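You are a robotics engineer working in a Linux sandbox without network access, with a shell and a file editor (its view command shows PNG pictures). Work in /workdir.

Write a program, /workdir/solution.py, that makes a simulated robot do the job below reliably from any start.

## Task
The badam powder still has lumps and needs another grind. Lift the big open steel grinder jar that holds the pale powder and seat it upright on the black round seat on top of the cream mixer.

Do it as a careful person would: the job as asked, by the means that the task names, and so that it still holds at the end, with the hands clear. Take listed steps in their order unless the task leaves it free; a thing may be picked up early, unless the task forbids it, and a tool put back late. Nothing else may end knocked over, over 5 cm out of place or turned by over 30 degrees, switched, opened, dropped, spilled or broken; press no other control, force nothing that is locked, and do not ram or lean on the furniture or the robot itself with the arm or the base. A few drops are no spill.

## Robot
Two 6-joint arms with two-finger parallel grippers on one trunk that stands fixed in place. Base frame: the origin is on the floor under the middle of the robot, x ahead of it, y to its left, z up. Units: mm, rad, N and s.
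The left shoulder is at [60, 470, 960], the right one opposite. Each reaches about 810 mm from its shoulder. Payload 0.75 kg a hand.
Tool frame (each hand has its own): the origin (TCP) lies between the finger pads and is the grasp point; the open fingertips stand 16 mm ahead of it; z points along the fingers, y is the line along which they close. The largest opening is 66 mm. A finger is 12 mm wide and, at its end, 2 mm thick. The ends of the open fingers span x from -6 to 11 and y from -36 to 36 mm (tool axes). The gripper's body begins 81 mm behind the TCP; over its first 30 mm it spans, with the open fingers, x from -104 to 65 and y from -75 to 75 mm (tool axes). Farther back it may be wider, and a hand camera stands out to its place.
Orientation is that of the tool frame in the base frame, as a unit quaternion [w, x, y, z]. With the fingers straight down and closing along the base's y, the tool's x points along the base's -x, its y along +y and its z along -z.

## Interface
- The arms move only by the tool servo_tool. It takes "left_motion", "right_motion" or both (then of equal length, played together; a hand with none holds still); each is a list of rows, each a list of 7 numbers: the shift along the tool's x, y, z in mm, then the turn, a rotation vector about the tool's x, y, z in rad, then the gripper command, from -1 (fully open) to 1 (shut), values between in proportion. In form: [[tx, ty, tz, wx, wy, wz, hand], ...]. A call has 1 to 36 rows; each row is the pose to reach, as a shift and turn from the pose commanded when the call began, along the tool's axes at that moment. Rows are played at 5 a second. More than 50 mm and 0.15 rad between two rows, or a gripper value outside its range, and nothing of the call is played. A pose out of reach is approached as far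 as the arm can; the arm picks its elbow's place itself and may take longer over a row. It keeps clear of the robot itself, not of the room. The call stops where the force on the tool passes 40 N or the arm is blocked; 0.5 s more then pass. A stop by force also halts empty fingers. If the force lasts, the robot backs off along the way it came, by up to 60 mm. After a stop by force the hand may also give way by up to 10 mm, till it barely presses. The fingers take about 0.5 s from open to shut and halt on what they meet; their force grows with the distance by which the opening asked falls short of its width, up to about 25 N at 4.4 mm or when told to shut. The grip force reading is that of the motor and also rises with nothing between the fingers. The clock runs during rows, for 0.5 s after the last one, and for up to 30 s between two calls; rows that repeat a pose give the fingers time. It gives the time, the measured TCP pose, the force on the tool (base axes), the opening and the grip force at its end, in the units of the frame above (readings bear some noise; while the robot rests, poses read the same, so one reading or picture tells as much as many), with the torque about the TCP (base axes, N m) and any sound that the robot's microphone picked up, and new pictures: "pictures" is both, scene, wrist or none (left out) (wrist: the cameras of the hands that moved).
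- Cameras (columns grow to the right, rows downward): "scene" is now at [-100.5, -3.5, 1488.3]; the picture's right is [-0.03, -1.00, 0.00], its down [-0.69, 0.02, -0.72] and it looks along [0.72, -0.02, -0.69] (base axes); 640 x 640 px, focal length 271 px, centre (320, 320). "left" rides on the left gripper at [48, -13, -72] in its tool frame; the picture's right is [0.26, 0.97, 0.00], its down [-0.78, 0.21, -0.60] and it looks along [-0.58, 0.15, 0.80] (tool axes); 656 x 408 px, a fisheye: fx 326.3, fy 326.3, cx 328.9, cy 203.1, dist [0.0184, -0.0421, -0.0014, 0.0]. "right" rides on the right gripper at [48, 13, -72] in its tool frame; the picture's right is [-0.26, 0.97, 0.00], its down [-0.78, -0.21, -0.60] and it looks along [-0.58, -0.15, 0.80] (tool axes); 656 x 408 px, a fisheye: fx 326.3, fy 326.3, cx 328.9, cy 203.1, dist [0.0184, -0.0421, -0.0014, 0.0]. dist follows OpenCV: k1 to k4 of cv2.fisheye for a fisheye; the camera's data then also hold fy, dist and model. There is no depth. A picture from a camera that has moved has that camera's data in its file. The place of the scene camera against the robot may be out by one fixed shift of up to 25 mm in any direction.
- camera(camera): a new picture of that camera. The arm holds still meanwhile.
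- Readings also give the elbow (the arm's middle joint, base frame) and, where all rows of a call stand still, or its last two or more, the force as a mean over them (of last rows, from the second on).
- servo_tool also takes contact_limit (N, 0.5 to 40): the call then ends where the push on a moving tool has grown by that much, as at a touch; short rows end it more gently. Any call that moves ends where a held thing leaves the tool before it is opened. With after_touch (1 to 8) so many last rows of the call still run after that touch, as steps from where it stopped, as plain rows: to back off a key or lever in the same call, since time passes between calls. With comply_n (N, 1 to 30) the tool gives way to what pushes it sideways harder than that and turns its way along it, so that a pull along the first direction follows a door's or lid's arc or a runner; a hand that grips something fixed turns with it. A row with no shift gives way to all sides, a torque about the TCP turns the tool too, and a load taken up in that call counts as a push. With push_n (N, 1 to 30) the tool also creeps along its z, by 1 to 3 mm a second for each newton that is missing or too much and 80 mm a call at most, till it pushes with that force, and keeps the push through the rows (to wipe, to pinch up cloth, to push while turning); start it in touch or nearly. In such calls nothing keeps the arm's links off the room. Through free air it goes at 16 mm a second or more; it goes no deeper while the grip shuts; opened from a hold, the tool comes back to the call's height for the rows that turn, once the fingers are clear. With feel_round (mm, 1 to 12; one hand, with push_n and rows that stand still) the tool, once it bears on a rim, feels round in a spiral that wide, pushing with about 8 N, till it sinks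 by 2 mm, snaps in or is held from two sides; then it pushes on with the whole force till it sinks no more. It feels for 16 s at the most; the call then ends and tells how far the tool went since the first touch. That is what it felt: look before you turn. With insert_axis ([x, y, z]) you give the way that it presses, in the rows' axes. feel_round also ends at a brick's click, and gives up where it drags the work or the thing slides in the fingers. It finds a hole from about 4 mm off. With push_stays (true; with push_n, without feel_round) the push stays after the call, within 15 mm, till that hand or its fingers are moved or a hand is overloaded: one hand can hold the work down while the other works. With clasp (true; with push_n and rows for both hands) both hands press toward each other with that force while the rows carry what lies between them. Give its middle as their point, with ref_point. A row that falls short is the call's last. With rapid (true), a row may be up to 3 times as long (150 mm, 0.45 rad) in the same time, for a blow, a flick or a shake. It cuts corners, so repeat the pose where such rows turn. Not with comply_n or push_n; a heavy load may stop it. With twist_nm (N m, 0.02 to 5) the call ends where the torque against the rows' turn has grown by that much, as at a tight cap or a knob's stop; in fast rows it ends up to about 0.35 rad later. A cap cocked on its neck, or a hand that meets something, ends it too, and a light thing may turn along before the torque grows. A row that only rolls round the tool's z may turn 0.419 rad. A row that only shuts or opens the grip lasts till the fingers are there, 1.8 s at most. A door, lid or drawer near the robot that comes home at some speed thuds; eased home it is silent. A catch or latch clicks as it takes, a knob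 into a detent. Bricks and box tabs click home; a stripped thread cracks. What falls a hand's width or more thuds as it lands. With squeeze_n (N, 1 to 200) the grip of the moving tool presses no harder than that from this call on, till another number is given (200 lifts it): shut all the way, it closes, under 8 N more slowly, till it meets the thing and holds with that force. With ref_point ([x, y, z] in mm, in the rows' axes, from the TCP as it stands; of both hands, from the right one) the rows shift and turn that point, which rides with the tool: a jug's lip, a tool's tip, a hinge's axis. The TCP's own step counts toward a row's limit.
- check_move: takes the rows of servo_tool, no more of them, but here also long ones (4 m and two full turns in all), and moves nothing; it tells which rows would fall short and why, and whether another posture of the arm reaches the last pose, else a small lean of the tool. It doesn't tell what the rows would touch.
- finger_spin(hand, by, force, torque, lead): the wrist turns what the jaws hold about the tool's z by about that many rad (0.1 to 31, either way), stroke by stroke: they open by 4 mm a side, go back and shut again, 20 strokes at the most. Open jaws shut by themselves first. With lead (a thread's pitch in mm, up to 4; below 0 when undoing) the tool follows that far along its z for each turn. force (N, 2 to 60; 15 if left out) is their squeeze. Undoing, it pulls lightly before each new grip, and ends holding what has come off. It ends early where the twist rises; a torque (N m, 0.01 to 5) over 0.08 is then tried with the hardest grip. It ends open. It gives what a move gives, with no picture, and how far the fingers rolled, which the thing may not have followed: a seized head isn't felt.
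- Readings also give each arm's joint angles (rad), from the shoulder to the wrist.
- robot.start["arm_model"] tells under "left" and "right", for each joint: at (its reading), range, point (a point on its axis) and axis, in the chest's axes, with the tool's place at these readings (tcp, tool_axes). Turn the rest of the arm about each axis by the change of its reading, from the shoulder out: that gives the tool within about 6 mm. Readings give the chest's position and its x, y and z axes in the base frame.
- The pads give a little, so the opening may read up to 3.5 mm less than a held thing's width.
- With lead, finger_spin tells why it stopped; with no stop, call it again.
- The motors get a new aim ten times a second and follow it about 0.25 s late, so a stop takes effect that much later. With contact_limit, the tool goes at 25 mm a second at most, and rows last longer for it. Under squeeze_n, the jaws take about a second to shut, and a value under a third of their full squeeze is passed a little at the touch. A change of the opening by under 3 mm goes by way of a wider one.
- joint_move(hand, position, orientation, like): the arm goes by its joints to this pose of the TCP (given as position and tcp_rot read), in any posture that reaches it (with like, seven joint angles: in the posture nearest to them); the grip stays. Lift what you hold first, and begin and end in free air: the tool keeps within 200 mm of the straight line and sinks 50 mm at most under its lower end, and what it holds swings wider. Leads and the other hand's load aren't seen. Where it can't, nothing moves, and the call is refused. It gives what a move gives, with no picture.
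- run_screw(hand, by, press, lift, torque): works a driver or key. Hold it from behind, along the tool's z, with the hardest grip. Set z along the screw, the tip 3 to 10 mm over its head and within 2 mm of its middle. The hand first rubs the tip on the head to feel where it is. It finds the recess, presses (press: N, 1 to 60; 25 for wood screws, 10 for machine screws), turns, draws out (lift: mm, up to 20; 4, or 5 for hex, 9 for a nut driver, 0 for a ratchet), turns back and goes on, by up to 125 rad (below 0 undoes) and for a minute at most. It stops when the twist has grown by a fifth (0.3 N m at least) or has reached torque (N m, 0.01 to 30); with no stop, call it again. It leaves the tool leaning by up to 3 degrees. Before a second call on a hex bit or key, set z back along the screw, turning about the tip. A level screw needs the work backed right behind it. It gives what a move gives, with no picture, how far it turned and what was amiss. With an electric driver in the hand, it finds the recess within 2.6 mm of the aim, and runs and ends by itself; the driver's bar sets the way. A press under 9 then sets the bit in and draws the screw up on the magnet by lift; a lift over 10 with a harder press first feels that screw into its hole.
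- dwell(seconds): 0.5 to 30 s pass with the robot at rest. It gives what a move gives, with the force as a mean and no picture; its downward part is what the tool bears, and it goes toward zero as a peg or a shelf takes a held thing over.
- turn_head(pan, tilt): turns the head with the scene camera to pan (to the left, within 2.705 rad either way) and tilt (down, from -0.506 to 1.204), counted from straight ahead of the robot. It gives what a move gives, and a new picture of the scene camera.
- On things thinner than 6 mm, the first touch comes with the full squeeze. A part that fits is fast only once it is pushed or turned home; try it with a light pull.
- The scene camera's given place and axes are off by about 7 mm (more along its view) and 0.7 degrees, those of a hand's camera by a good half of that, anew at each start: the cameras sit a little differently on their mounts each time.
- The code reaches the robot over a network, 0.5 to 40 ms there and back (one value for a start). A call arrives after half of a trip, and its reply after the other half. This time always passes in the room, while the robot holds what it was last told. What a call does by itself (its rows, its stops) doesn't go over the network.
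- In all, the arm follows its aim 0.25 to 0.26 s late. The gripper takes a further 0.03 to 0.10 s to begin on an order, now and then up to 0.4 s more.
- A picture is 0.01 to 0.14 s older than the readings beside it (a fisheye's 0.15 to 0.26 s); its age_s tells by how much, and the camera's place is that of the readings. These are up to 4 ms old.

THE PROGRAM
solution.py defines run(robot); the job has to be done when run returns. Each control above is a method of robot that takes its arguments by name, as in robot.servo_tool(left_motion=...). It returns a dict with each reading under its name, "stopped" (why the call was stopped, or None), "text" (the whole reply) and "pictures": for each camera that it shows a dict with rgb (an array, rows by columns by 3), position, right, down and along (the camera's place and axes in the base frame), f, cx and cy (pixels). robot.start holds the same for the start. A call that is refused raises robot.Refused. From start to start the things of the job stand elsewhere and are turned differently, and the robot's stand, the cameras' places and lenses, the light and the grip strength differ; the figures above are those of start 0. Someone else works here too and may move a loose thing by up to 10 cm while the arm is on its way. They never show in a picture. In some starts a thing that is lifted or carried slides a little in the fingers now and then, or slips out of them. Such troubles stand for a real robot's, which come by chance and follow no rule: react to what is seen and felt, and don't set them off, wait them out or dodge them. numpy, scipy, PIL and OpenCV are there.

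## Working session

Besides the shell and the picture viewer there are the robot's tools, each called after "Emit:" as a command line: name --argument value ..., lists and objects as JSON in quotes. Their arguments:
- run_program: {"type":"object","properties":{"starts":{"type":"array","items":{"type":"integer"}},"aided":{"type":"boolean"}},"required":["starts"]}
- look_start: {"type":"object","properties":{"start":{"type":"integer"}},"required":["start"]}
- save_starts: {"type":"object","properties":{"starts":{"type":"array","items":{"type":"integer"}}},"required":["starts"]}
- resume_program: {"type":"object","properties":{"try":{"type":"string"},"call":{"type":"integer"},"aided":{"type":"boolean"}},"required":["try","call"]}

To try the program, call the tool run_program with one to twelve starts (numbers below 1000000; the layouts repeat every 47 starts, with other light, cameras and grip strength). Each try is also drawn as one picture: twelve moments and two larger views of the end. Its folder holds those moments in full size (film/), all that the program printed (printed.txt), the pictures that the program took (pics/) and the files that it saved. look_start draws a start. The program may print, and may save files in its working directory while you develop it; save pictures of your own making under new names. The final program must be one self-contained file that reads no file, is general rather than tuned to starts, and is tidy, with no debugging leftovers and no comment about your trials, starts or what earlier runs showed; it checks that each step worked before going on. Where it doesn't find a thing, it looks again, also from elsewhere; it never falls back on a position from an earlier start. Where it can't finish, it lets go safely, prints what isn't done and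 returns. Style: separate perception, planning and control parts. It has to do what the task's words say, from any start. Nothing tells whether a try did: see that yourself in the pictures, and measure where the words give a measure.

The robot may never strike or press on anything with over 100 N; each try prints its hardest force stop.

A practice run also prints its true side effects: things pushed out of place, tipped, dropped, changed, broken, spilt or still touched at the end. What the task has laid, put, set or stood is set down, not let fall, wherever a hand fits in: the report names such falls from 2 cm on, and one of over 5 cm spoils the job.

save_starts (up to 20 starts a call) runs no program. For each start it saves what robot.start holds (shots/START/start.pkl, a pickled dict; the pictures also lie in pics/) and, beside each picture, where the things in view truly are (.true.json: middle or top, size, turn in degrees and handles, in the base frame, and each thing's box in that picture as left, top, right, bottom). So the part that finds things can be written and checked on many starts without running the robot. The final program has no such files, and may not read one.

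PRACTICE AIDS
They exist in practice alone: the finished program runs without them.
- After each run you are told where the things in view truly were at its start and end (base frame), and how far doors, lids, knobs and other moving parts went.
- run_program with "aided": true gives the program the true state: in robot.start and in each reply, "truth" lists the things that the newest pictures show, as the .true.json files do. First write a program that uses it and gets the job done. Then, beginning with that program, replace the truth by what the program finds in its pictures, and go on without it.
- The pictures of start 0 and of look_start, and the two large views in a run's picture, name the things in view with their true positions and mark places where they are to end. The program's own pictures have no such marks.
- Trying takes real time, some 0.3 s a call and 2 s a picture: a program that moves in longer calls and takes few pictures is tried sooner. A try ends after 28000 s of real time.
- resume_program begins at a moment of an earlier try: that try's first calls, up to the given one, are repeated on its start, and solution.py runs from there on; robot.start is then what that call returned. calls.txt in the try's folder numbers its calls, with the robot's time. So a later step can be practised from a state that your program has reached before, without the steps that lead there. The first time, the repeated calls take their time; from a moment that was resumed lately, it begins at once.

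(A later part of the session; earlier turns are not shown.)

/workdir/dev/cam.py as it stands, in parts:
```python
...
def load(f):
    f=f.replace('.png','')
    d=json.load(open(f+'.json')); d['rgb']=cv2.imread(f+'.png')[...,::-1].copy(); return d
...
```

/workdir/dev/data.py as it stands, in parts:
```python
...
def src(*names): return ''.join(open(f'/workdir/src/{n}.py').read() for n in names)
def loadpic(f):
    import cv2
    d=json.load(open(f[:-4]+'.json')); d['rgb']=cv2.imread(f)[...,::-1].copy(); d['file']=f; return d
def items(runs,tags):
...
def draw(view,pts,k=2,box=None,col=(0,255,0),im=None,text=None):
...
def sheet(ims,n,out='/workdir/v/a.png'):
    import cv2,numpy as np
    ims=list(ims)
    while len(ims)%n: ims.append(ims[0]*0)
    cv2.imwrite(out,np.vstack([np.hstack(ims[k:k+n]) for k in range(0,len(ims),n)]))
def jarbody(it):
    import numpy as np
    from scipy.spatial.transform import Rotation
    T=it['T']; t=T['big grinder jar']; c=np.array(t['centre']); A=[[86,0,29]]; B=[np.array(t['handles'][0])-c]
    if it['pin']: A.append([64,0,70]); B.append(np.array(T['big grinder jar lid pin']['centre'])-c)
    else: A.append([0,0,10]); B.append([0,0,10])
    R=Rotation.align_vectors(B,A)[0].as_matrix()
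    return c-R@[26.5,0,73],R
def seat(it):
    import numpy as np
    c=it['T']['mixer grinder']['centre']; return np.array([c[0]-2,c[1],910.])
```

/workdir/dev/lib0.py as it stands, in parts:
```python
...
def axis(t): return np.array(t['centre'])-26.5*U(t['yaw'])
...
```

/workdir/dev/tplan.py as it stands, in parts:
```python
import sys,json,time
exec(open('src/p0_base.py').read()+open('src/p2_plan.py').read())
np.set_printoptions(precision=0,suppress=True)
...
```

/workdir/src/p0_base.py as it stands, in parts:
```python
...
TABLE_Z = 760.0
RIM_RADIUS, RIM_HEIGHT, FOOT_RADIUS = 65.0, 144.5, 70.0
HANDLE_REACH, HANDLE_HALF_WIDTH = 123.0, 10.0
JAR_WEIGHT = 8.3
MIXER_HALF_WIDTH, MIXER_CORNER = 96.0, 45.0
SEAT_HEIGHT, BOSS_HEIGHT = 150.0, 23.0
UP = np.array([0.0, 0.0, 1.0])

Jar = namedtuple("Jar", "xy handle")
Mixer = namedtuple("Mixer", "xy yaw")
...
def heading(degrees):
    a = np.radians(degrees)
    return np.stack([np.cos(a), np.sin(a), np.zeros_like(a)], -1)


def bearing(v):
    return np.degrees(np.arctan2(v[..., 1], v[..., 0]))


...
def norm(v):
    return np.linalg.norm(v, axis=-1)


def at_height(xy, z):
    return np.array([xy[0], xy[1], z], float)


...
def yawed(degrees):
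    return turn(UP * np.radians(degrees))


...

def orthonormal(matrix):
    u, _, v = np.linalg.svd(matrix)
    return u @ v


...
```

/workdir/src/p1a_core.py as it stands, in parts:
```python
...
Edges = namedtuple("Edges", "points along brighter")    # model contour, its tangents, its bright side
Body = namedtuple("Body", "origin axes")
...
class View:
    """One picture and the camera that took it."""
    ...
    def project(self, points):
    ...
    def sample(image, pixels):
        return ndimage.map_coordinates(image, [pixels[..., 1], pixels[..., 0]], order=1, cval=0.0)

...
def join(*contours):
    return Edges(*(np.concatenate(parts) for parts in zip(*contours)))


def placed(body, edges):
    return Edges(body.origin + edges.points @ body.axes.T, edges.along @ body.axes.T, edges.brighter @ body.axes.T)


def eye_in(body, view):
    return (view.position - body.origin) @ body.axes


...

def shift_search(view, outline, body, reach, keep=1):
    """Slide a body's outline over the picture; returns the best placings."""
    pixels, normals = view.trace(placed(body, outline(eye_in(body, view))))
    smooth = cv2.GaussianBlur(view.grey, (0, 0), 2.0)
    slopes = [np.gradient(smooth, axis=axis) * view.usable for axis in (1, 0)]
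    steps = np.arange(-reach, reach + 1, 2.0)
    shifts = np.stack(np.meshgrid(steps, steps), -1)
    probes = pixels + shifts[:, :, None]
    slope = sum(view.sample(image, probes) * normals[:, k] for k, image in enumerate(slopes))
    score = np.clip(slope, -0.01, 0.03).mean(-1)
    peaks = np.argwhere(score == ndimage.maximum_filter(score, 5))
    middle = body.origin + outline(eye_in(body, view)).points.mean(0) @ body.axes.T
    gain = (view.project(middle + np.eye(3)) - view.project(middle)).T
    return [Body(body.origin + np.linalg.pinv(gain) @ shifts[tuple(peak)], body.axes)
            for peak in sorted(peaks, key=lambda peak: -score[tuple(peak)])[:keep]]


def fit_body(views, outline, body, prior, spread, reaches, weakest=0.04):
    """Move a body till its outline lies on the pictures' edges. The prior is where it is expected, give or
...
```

View /workdir/v/a.png

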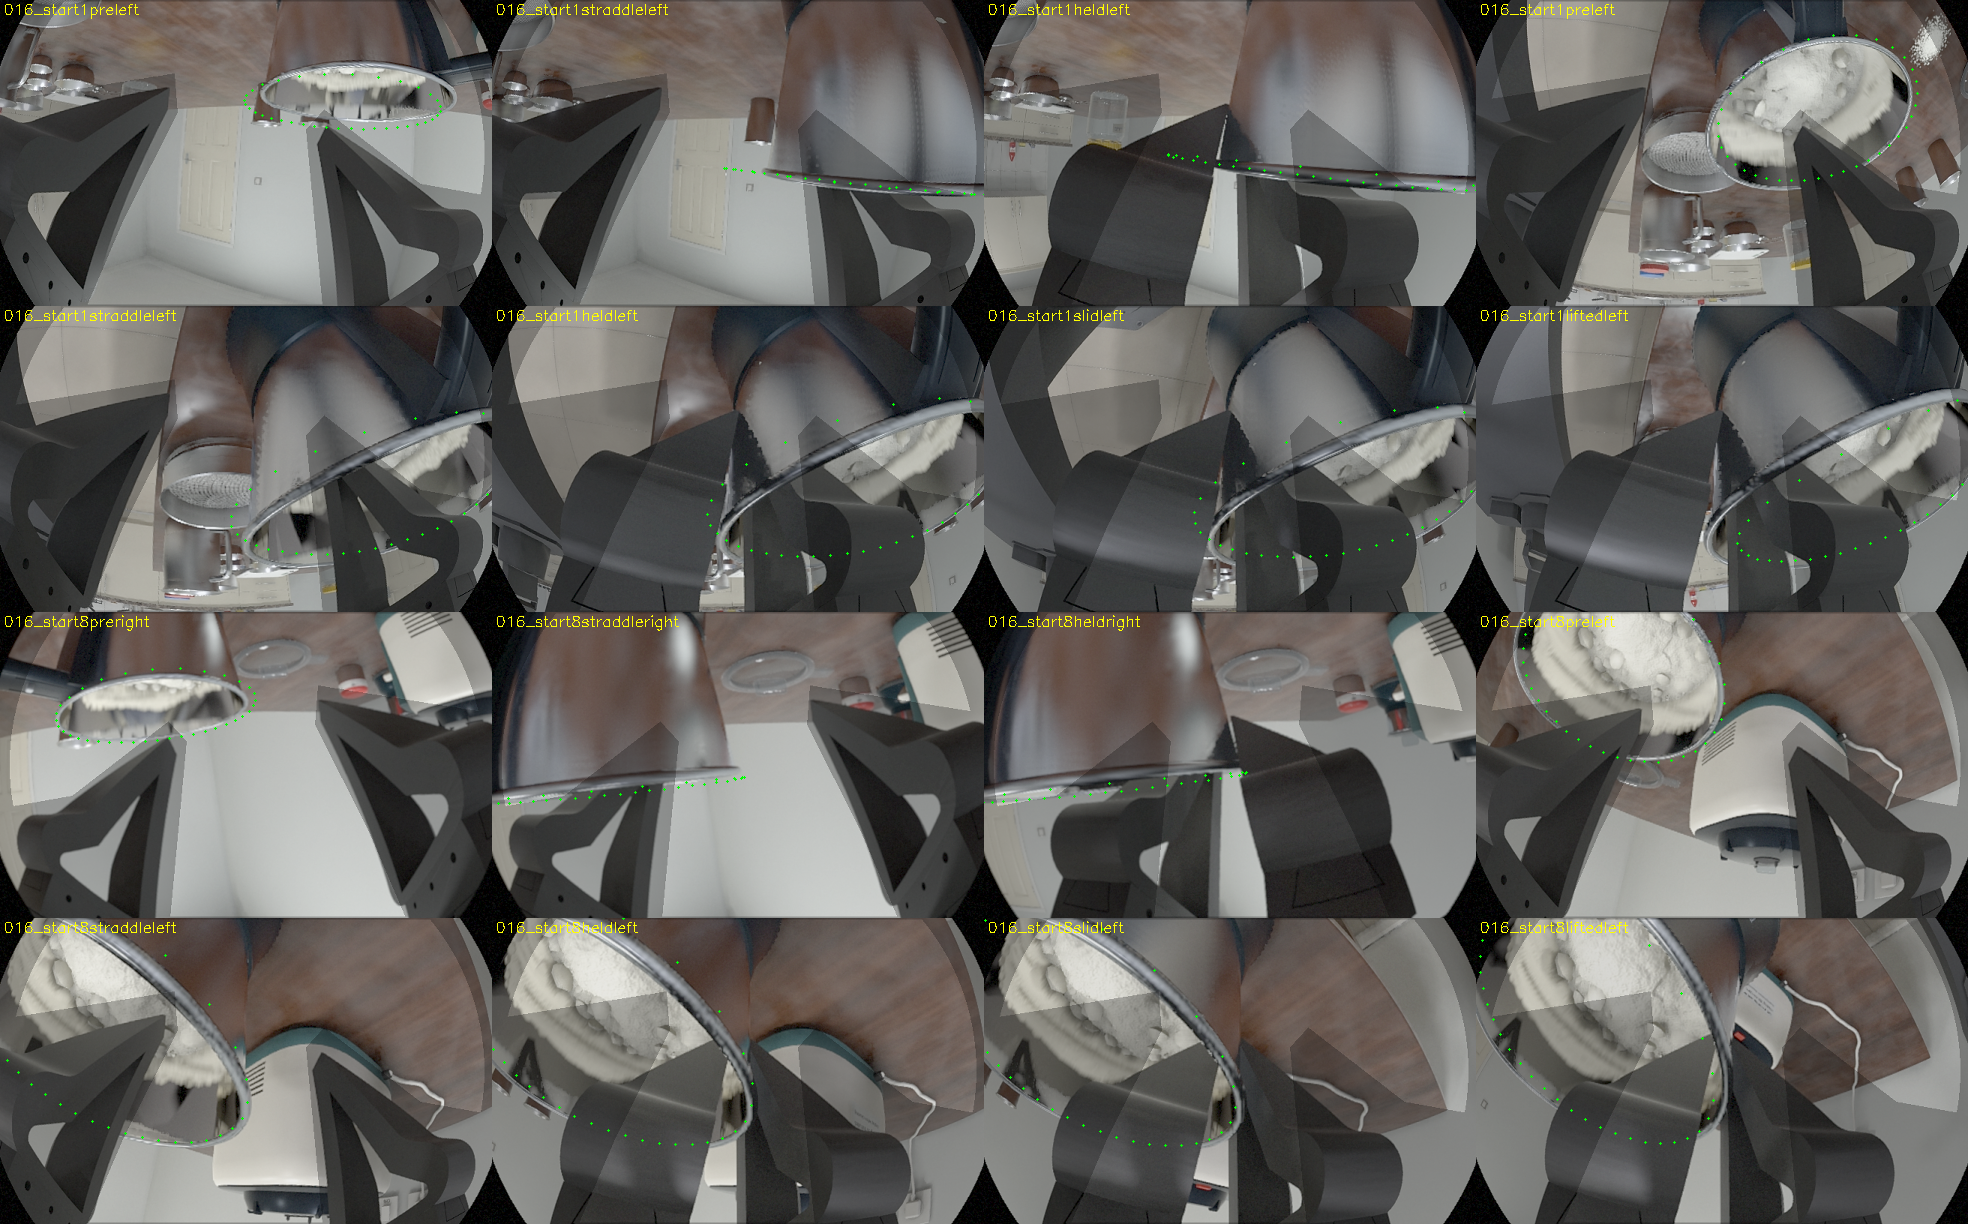

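```bash
cd /workdir; python - <<'E'
s=open('src/p0_base.py').read()
s=s.replace('''JAR_WEIGHT = 8.3
MIXER_HALF_WIDTH, MIXER_CORNER = 96.0, 45.0
SEAT_HEIGHT, BOSS_HEIGHT = 150.0, 23.0
''','''RIM_BEAD, DUST_RADIUS, DUST_HEIGHT = 1.7, 60.0, 120.0
SKIRT_PROFILE = np.array([[68.3, 0.0], [68.4, 10.0], [64.0, 25.0], [60.4, 42.0], [58.5, 60.0], [57.7, 72.3]])
JAR_WEIGHT = 8.3

MIXER_HALF_WIDTH, MIXER_CORNER, MIXER_SQUARENESS = 96.0, 45.0, 3.5
MIXER_PROFILE = np.array([[95.3, -120.3], [95.4, -115.0], [93.8, -75.0], [89.9, -35.0], [81.0, -2.0]])
SEAT_HEIGHT, BOSS_HEIGHT = 150.0, 23.0
''').replace('''UP = np.array([0.0, 0.0, 1.0])
''','''RIM_Z, SEAT_Z = TABLE_Z + RIM_HEIGHT, TABLE_Z + SEAT_HEIGHT
UP = np.array([0.0, 0.0, 1.0])
''').replace('''def orthonormal(''','''def righting(axis):
    """The smallest turn that brings an axis upright, as a rotation vector."""
    across = np.cross(axis, UP)
    return across * np.arctan2(norm(across), axis[2]) / (norm(across) + 1e-12)


def orthonormal(''')
open('src/p0_base.py','w').write(s)
E
cat > src/p1b_models.py <<'E'


def ring(radius, z, angles):
    """Points of a level circle, with its tangents and outward directions."""
    out = heading(angles)
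    return radius * out + z * UP, np.cross(UP, out), out


def squircle(half_width, z, angles):
    """The same for a level cut through the mixer, a square with rounded corners."""
    unit = heading(angles)
    unit /= (np.abs(unit) ** MIXER_SQUARENESS).sum(-1, keepdims=True) ** (1.0 / MIXER_SQUARENESS)
    out = np.sign(unit) * np.abs(unit) ** (MIXER_SQUARENESS - 1.0)
    out /= norm(out)[:, None]
    return half_width * unit + z * UP, np.cross(UP, out), out


def facing(eye, points, normals):
    return np.sum((eye - points) * normals, -1) / norm(eye - points)


def wall_levels(profile, count):
    """Radius, height and inward slope along a profile's wall, without its two ends."""
    radii, heights = profile[1:-1].T
    z = np.linspace(heights[0], heights[-1], count)
    slopes = np.interp(z, (heights[1:] + heights[:-1]) / 2.0, -np.diff(radii) / np.diff(heights))
    return zip(np.interp(z, heights, radii), z, slopes)


def mixer_outline(eye):
    """From the middle of the seat: the cream body's edges to its teal foot and black top, and its flanks."""
    contours = []
    for level, brighter in ((MIXER_PROFILE[0], UP), (MIXER_PROFILE[-1], -UP)):
        points, along, out = squircle(*level, np.arange(0.0, 360.0, 4.0))
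        near = facing(eye, points, out) > 0.2
        contours.append(Edges(points[near], along[near], np.tile(brighter, (near.sum(), 1))))
    for half_width, z, slope in wall_levels(MIXER_PROFILE, 14):
        points, _, out = squircle(half_width, z, np.arange(0.0, 360.0, 0.5))
        front = facing(eye, points, out + slope * UP) > 0.0
        flank = front != np.roll(front, 1)
        contours.append(Edges(points[flank], UP - slope * out[flank], -out[flank]))
    return join(*contours)


def skirt_outline(eye):
    """From the middle of the jar's foot: the dark skirt's lower edge, upper edge and flanks."""
    contours = []
    for level, brighter in ((SKIRT_PROFILE[0], -UP), (SKIRT_PROFILE[-1], UP)):
        points, along, _ = ring(*level, bearing(eye) + np.arange(-72.0, 73.0, 4.0))
        contours.append(Edges(points, along, np.tile(brighter, (len(points), 1))))
    for radius, z, slope in wall_levels(SKIRT_PROFILE, 16):
        aside = np.degrees(np.arccos(np.clip((radius - slope * (eye[2] - z)) / norm(eye[:2]), -1.0, 1.0)))
        points, _, out = ring(radius, z, bearing(eye) + np.array([-aside, aside]))
        contours.append(Edges(points, UP - slope * out, out))
    return join(*contours)


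def rim_outline(eye):
    """From the middle of the jar's mouth: the outer edge of its bright rolled rim."""
    points, along, out = ring(RIM_RADIUS - RIM_BEAD, -RIM_BEAD, np.arange(0.0, 360.0, 3.0))
    across = np.cross(along, eye - points)
    across *= (np.sign(np.sum(across * out, -1)) / norm(across))[:, None]
    return Edges(points + RIM_BEAD * across, along, -across)


def disc(radius, z):
    return np.concatenate([ring(radius * share, z, np.arange(0.0, 360.0, 30.0))[0] for share in (0.4, 0.75, 1.0)])


def table_grid():
    xs, ys = np.meshgrid(np.arange(240.0, 850.0, 6.0), np.arange(-450.0, 480.0, 6.0))
    return np.stack([xs.ravel(), ys.ravel(), np.zeros(xs.size)], -1)


def shades(view, places, points, spun=False):
    """The brightness at points round each place; spun points have their x toward the camera."""
    if spun:
        toward = heading(bearing(view.position - places))[:, None]
        points = points[:, :1] * toward + points[:, 1:2] * np.cross(UP, toward) + points[:, 2:] * UP
    return view.sample(view.grey, view.project(places[:, None] + points))


def best_fit(views, outline, prior, spread, reach, reaches=(8, 5, 3, 2, 2)):
    """Search round an expected pose; returns the body and the share of its outline that was met."""
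    fits = [fit_body(views, outline, seed, prior, np.array(spread, float), reaches)
            for seed in shift_search(views[0], outline, prior, reach)]
    return max(fits, key=lambda fit: fit[1])


def spot_jar(view):
    """The head camera's search for a pale, open mouth above a dark skirt on the table. None if there is none."""
    places, circle = table_grid() + TABLE_Z * UP, np.arange(0.0, 360.0, 15.0)
    mouth = shades(view, places, disc(50.0, RIM_HEIGHT))
    around = shades(view, places, ring(80.0, RIM_HEIGHT, circle)[0])
    skirt = shades(view, places, np.concatenate([ring(*level, np.arange(-60.0, 61.0, 15.0))[0]
                                                 for level in SKIRT_PROFILE[1:-1]]), spun=True)
    score = np.minimum(mouth, 0.9).mean(1) - 0.5 * around.mean(1) - np.median(skirt, 1)
    best = places[np.argmax(score)]
    guess = Body(best + RIM_HEIGHT * UP, np.eye(3))
    rim, met = fit_body([view], rim_outline, guess, guess, np.array([15, 15, 0.1, 0.1, 0.1, 0.1]), (4, 3, 2, 2))
    DBG.update(score=score.max(), second=score[norm(places - best) > 80].max(), met=met)
    return rim.origin[:2] if score.max() > 0.15 and met > 0.5 else None


def spot_mixer(view):
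    """The head camera's search for a cream body under a black top. None if there is none."""
    places, front = table_grid() + SEAT_Z * UP, np.arange(-45.0, 46.0, 15.0)
    top = shades(view, places, disc(75.0, 0.0))
    wall = shades(view, places, np.concatenate([ring(100.0, z, front)[0] for z in (-30.0, -65.0, -100.0)]), spun=True)
    foot = shades(view, places, ring(105.0, -140.0, front)[0], spun=True)
    score = np.minimum(wall, 0.9).mean(1) - top.mean(1) - 0.5 * foot.mean(1)
    best = places[np.argmax(score)]
    guesses = [Body(best, yawed(yaw)) for yaw in (0.0, -30.0, 30.0)]
    body, met = max((fit_body([view], mixer_outline, guess, guess, np.array([20, 20, 0.1, 0.1, 0.1, 20]), (6, 4, 3, 2, 2))
                     for guess in guesses), key=lambda fit: fit[1])
    DBG.update(mscore=score.max(), msecond=score[norm(places - best) > 100].max(), mmet=met)
    return Mixer(body.origin[:2], bearing(body.axes[:, 0])) if score.max() > 0.15 and met > 0.5 else None
E
python - <<'E'
s=open('/workdir/src/p1a_core.py').read()
s=s.replace("def shift_search(view, outline, body, reach, keep=1):","def shift_search(view, outline, body, reach, keep=4):")
open('/workdir/src/p1a_core.py','w').write(s)
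E
cat >> dev/data.py <<'E'
def shots(cam='scene'):
    out=[]
    for n in range(20):
        f=f'/workdir/shots/{n}/pics/000_{cam}.png'; T=json.load(open(f[:-4]+'.true.json'))
        T=T['things'] if isinstance(T,dict) and 'things' in T else T
        out.append(dict(file=f,run=f'shot{n}',tag='start',camera=cam,T={t['name']:t for t in T},pin=False,fresh=True))
    return out
DBG={}
E
cat > dev/c7.py <<'E'
from data import *
exec(src('p0_base','p1a_core','p1b_models'))
np.set_printoptions(precision=1,suppress=True,linewidth=200)
for it in items(['015','016'],['survey']):
    v=View(loadpic(it['file'])); t0=time.time(); j=spot_jar(v); m=spot_mixer(v); o,R=jarbody(it); s=seat(it)
    print(it['run'],it['fresh'],None if j is None else j-o[:2],None if m is None else (m.xy-s[:2],round(m.yaw,1)), None if j is None or m is None else (j-o[:2])-(m.xy-s[:2]),{k:round(float(x),2) for k,x in DBG.items()},round(time.time()-t0,1))
E
python dev/c7.py
```

```text
015_start18 True [-24.4  -2.6] (array([-17.1,  -8.3]), np.float64(6.1)) [-7.3  5.7] {'score': 0.53, 'second': 0.19, 'met': 0.85, 'mscore': 0.35, 'msecond': 0.13, 'mmet': 0.92} 0.4
015_start18 True [-15.9  -2.3] (array([-17.5,  -8.3]), np.float64(6.2)) [1.6 6. ] {'score': 0.47, 'second': 0.17, 'met': 0.95, 'mscore': 0.34, 'msecond': 0.17, 'mmet': 0.93} 0.3
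015_start4 True [ 5.5 -0.1] (array([ 5.1, -5.4]), np.float64(5.0)) [0.4 5.3] {'score': 0.5, 'second': 0.18, 'met': 0.93, 'mscore': 0.35, 'msecond': 0.18, 'mmet': 0.91} 0.3
016_start1 True [ 1.8 -9.8] (array([  2.1, -10.5]), np.float64(1.6)) [-0.3  0.7] {'score': 0.52, 'second': 0.22, 'met': 0.98, 'mscore': 0.39, 'msecond': 0.19, 'mmet': 0.99} 0.3
016_start1 True [ 2.4 -9. ] (array([  2.1, -10.3]), np.float64(1.6)) [0.4 1.3] {'score': 0.52, 'second': 0.22, 'met': 0.99, 'mscore': 0.38, 'msecond': 0.17, 'mmet': 1.0} 0.3
016_start14 True [-19.2   5.5] (array([-16.9,   5.1]), np.float64(1.5)) [-2.3  0.3] {'score': 0.55, 'second': 0.2, 'met': 0.98, 'mscore': 0.39, 'msecond': 0.22, 'mmet': 0.95} 0.3
016_start14 True [-17.5   5. ] (array([-16.9,   5.2]), np.float64(1.3)) [-0.6 -0.2] {'score': 0.53, 'second': 0.19, 'met': 0.99, 'mscore': 0.39, 'msecond': 0.16, 'mmet': 0.98} 0.3
016_start14 True None (array([-16.9,   5.1]), np.float64(1.3)) None {'score': 0.2, 'second': 0.16, 'met': 0.25, 'mscore': 0.39, 'msecond': 0.1, 'mmet': 0.96} 0.3
016_start17 True [-15.8   5.4] (array([-15.3,   3.9]), np.float64(1.5)) [-0.4  1.5] {'score': 0.55, 'second': 0.22, 'met': 0.91, 'mscore': 0.43, 'msecond': 0.2, 'mmet': 1.0} 0.3
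016_start17 True [-15.8   5.5] (array([-15.2,   4. ]), np.float64(1.0)) [-0.6  1.5] {'score': 0.56, 'second': 0.22, 'met': 0.95, 'mscore': 0.41, 'msecond': 0.13, 'mmet': 0.99} 0.3
016_start2 True [-10.7  -5.1] (array([-10.9, -10.4]), np.float64(3.0)) [0.2 5.4] {'score': 0.57, 'second': 0.2, 'met': 0.9, 'mscore': 0.36, 'msecond': 0.22, 'mmet': 0.94} 0.3
016_start3 True [ 4.5 13.3] (array([6.4, 6.8]), np.float64(5.0)) [-2.   6.5] {'score': 0.56, 'second': 0.19, 'met': 0.92, 'mscore': 0.41, 'msecond': 0.23, 'mmet': 0.88} 0.3
016_start6 True [11.8  1.8] (array([16.1,  4.3]), np.float64(-0.7)) [-4.2 -2.5] {'score': 0.53, 'second': 0.19, 'met': 0.87, 'mscore': 0.4, 'msecond': 0.19, 'mmet': 1.0} 0.3
016_start6 True None (array([15.5,  3.9]), np.float64(-0.5)) None {'score': 0.22, 'second': 0.22, 'met': 0.36, 'mscore': 0.43, 'msecond': 0.1, 'mmet': 0.82} 0.3
016_start8 True [-4.8 -8.9] (array([ 1.8, -6.7]), np.float64(-0.2)) [-6.6 -2.2] {'score': 0.54, 'second': 0.2, 'met': 0.96, 'mscore': 0.42, 'msecond': 0.14, 'mmet': 0.95} 0.3
016_start8 True [-1.4 -7.9] (array([ 1.9, -6.7]), np.float64(-0.3)) [-3.3 -1.1] {'score': 0.54, 'second': 0.2, 'met': 0.96, 'mscore': 0.42, 'msecond': 0.22, 'mmet': 0.98} 0.3
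016_start9 True [ -3.1 -14. ] (array([  2.6, -18.5]), np.float64(5.6)) [-5.8  4.5] {'score': 0.55, 'second': 0.19, 'met': 0.8, 'mscore': 0.43, 'msecond': 0.18, 'mmet': 0.76} 0.4
016_start9 True [ -0.1 -11.7] (array([  2.8, -18.5]), np.float64(5.5)) [-3.   6.7] {'score': 0.54, 'second': 0.2, 'met': 0.88, 'mscore': 0.43, 'msecond': 0.22, 'mmet': 0.82} 0.3
```

```bash
cd /workdir; cat > dev/c8.py <<'E'
from data import *
exec(src('p0_base','p1a_core','p1b_models'))
ims=[]
for it in items(['015_start4','016_start3','016_start9','016_start17'],['survey'])[1:]:
    v=View(loadpic(it['file'])); m=spot_mixer(v); b=Body(at_height(m.xy,910),yawed(m.yaw)); c=v.project(b.origin-50*UP).astype(int)
    ims.append(draw(v,v.project(placed(b,mixer_outline(eye_in(b,v))).points),k=5,box=(c[0]-55,c[1]-55,c[0]+55,c[1]+55),text=it['run']+' %.1f'%m.yaw))
sheet(ims[:6],3)
E
python dev/c8.py
```

```text
(no output)
```

View /workdir/v/a.png

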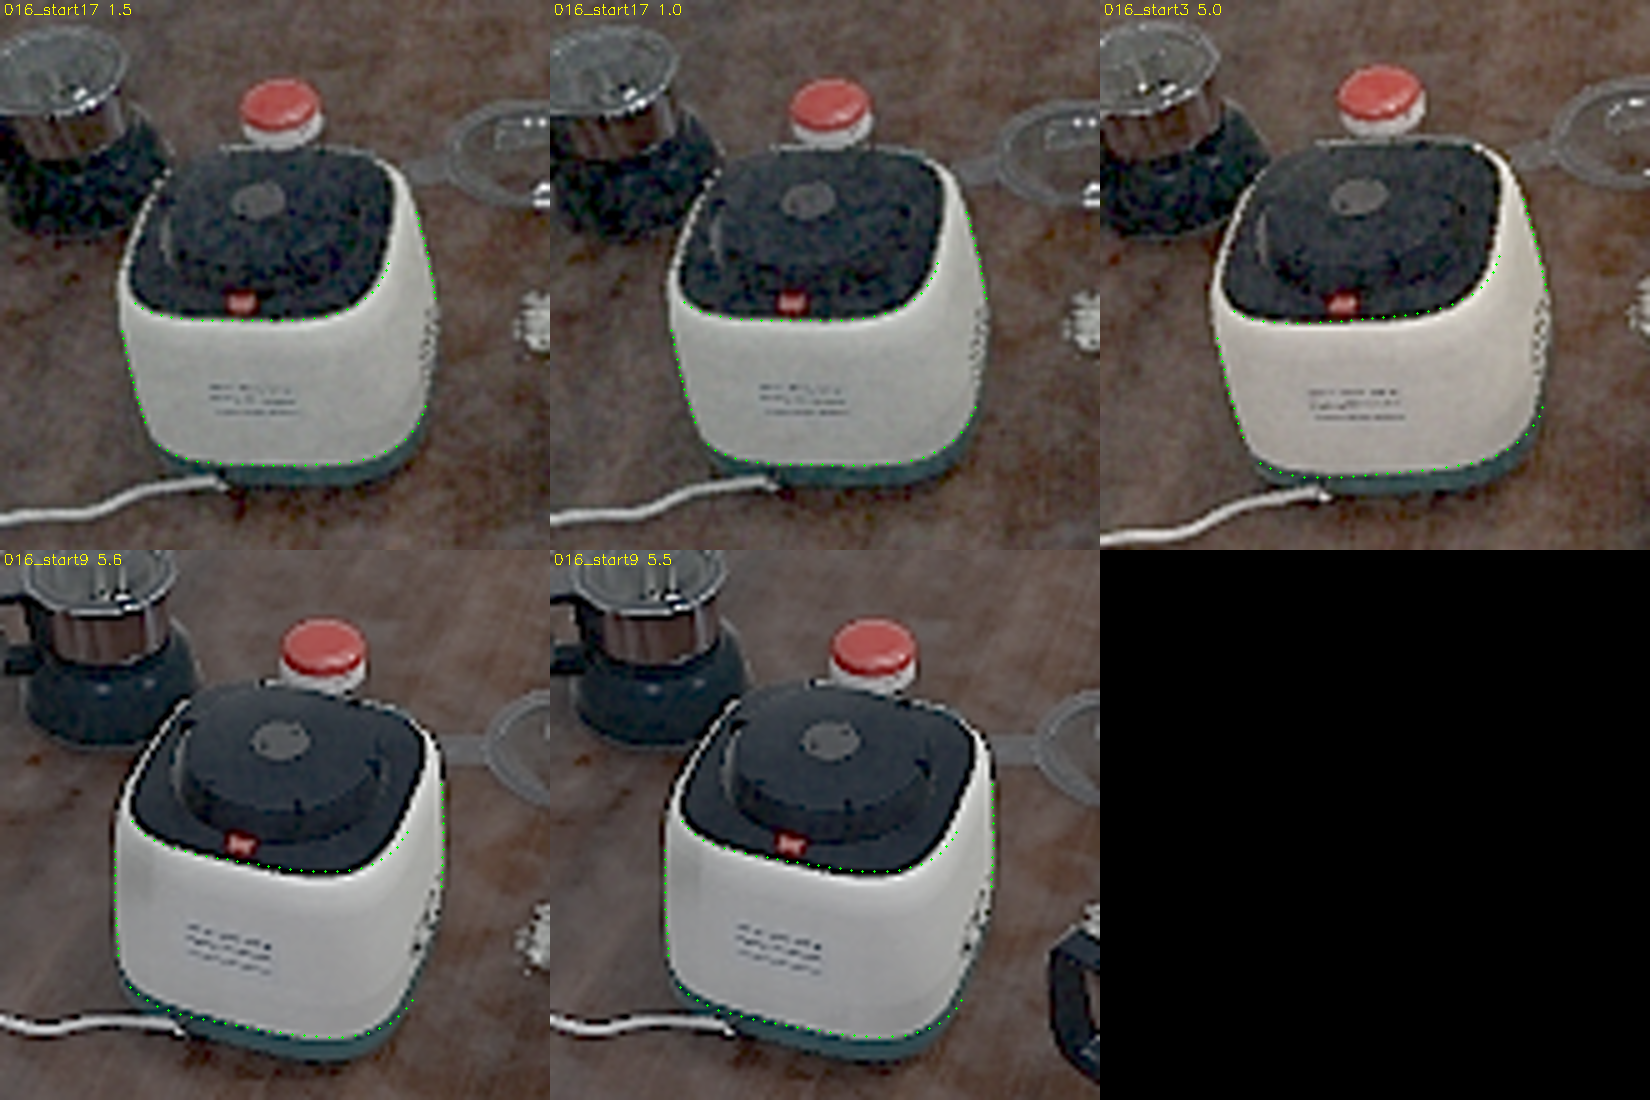

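```bash
cd /workdir; for n in 3 9 17; do cat shots/$n/pics/000_scene.json | tr -d '\n ' ; echo; done
python - <<'E'
s=open('/workdir/src/p1b_models.py').read()
s=s.replace("np.array([15, 15, 0.1, 0.1, 0.1, 0.1])","np.array([25, 25, 25, 1, 1, 1])").replace("np.array([20, 20, 0.1, 0.1, 0.1, 20])","np.array([30, 30, 30, 1, 1, 20])")
s=s.replace("return rim.origin[:2] if","return along_sight(view, rim.origin, RIM_Z) if").replace("return Mixer(body.origin[:2],","return Mixer(along_sight(view, body.origin, SEAT_Z),")
s=s.replace("def spot_jar",'''def along_sight(view, point, z):
    """Where the line of sight to a point crosses a known height."""
    return (view.position + (point - view.position) * (z - view.position[2]) / (point[2] - view.position[2]))[:2]


def spot_jar''').replace("DBG.update(mscore","DBG.update(dz=body.origin[2]-910,mscore").replace("DBG.update(score","DBG.update(jdz=rim.origin[2]-RIM_Z,score")
open('/workdir/src/p1b_models.py','w').write(s)
E
python dev/c7.py
```

```text
{"position":[-99.4,-2.0,1490.2],"right":[-0.0175,-0.9998,0.0],"down":[-0.6758,0.0118,-0.737],"along":[0.7369,-0.0129,-0.6759],"f":290.4,"cx":320.0,"cy":320.0,"age_s":0.028}
{"position":[-117.0,29.5,1472.4],"right":[0.3109,-0.9504,0.0],"down":[-0.7549,-0.2469,-0.6076],"along":[0.5775,0.1889,-0.7942],"f":304.0,"cx":320.0,"cy":320.0,"age_s":0.098}
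{"position":[-106.8,3.3,1479.2],"right":[0.0328,-0.9995,0.0],"down":[-0.7498,-0.0246,-0.6612],"along":[0.6609,0.0217,-0.7502],"f":272.0,"cx":320.0,"cy":320.0,"age_s":0.136}
015_start18 True [-25.9  -0.7] (array([-22.1,  -9.7]), np.float64(1.4)) [-3.7  9.1] {'jdz': -15.44, 'score': 0.53, 'second': 0.19, 'met': 0.97, 'dz': -16.22, 'mscore': 0.35, 'msecond': 0.13, 'mmet': 1.0} 0.3
015_start18 True [-16.9  -1.7] (array([-22.3,  -9.7]), np.float64(1.4)) [5.4 8. ] {'jdz': -7.42, 'score': 0.47, 'second': 0.17, 'met': 0.97, 'dz': -16.45, 'mscore': 0.34, 'msecond': 0.17, 'mmet': 0.99} 0.3
015_start4 True [ 5. -0.] (array([ 0.4, -6.5]), np.float64(0.3)) [4.6 6.4] {'jdz': -3.5, 'score': 0.5, 'second': 0.18, 'met': 0.91, 'dz': -15.67, 'mscore': 0.35, 'msecond': 0.18, 'mmet': 0.98} 0.3
016_start1 True [ 1.8 -9.9] (array([  0.6, -11.1]), np.float64(0.3)) [1.3 1.2] {'jdz': -0.72, 'score': 0.52, 'second': 0.22, 'met': 0.98, 'dz': -5.04, 'mscore': 0.39, 'msecond': 0.19, 'mmet': 0.99} 0.3
016_start1 True [ 2.4 -8.9] (array([  0.2, -10.9]), np.float64(-0.1)) [2.2 2. ] {'jdz': -1.91, 'score': 0.52, 'second': 0.22, 'met': 0.97, 'dz': -5.93, 'mscore': 0.38, 'msecond': 0.17, 'mmet': 1.0} 0.3
016_start14 True [-19.2   5.4] (array([-18. ,   4.5]), np.float64(0.5)) [-1.3  0.8] {'jdz': 1.29, 'score': 0.55, 'second': 0.2, 'met': 0.99, 'dz': -3.67, 'mscore': 0.39, 'msecond': 0.22, 'mmet': 0.99} 0.3
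016_start14 True [-17.3   5. ] (array([-18. ,   4.5]), np.float64(0.5)) [0.6 0.5] {'jdz': 2.64, 'score': 0.53, 'second': 0.19, 'met': 0.98, 'dz': -3.61, 'mscore': 0.39, 'msecond': 0.16, 'mmet': 0.99} 0.3
016_start14 True None (array([-17.9,   4.5]), np.float64(0.6)) None {'jdz': -4.64, 'score': 0.2, 'second': 0.16, 'met': 0.23, 'dz': -3.35, 'mscore': 0.39, 'msecond': 0.1, 'mmet': 0.99} 0.3
016_start17 True [-16.    5.2] (array([-16.9,   3.4]), np.float64(-0.1)) [0.9 1.9] {'jdz': 2.28, 'score': 0.55, 'second': 0.22, 'met': 0.89, 'dz': -5.68, 'mscore': 0.43, 'msecond': 0.2, 'mmet': 0.99} 0.3
016_start17 True [-15.1   5.2] (array([-16.9,   3.4]), np.float64(-0.1)) [1.7 1.8] {'jdz': 7.02, 'score': 0.56, 'second': 0.22, 'met': 0.94, 'dz': -5.48, 'mscore': 0.41, 'msecond': 0.13, 'mmet': 0.98} 0.3
016_start2 True [-10.6  -5.1] (array([-14. , -11.7]), np.float64(0.8)) [3.4 6.6] {'jdz': 0.47, 'score': 0.57, 'second': 0.2, 'met': 0.92, 'dz': -10.51, 'mscore': 0.36, 'msecond': 0.22, 'mmet': 0.91} 0.3
016_start3 True [ 4.8 12.9] (array([2.2, 6.2]), np.float64(-0.2)) [2.5 6.8] {'jdz': -4.89, 'score': 0.56, 'second': 0.19, 'met': 0.95, 'dz': -17.32, 'mscore': 0.41, 'msecond': 0.23, 'mmet': 0.98} 0.3
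016_start6 True [12.6  2.3] (array([15.8,  4. ]), np.float64(-1.1)) [-3.2 -1.7] {'jdz': 6.12, 'score': 0.53, 'second': 0.19, 'met': 0.94, 'dz': -0.34, 'mscore': 0.4, 'msecond': 0.19, 'mmet': 0.99} 0.3
016_start6 True None (array([15.7,  3.5]), np.float64(-0.7)) None {'jdz': 1.89, 'score': 0.22, 'second': 0.22, 'met': 0.37, 'dz': 0.17, 'mscore': 0.43, 'msecond': 0.1, 'mmet': 0.83} 0.3
016_start8 True [-5.3 -8.6] (array([-1. , -8.4]), np.float64(-1.0)) [-4.3 -0.2] {'jdz': -5.26, 'score': 0.54, 'second': 0.2, 'met': 0.97, 'dz': -10.56, 'mscore': 0.42, 'msecond': 0.14, 'mmet': 1.0} 0.3
016_start8 True [-1.6 -7.8] (array([-1. , -8.5]), np.float64(-0.9)) [-0.6  0.7] {'jdz': -3.27, 'score': 0.54, 'second': 0.2, 'met': 0.97, 'dz': -10.74, 'mscore': 0.42, 'msecond': 0.22, 'mmet': 0.98} 0.3
016_start9 True [ -4.  -12.9] (array([ -2.6, -19.7]), np.float64(-0.8)) [-1.4  6.8] {'jdz': -11.04, 'score': 0.55, 'second': 0.19, 'met': 0.96, 'dz': -20.75, 'mscore': 0.43, 'msecond': 0.18, 'mmet': 1.0} 0.3
016_start9 True [ -1.2 -11.4] (array([ -2.8, -19.7]), np.float64(-1.1)) [1.6 8.3] {'jdz': -8.82, 'score': 0.54, 'second': 0.2, 'met': 0.88, 'dz': -21.46, 'mscore': 0.43, 'msecond': 0.22, 'mmet': 1.0} 0.3
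```

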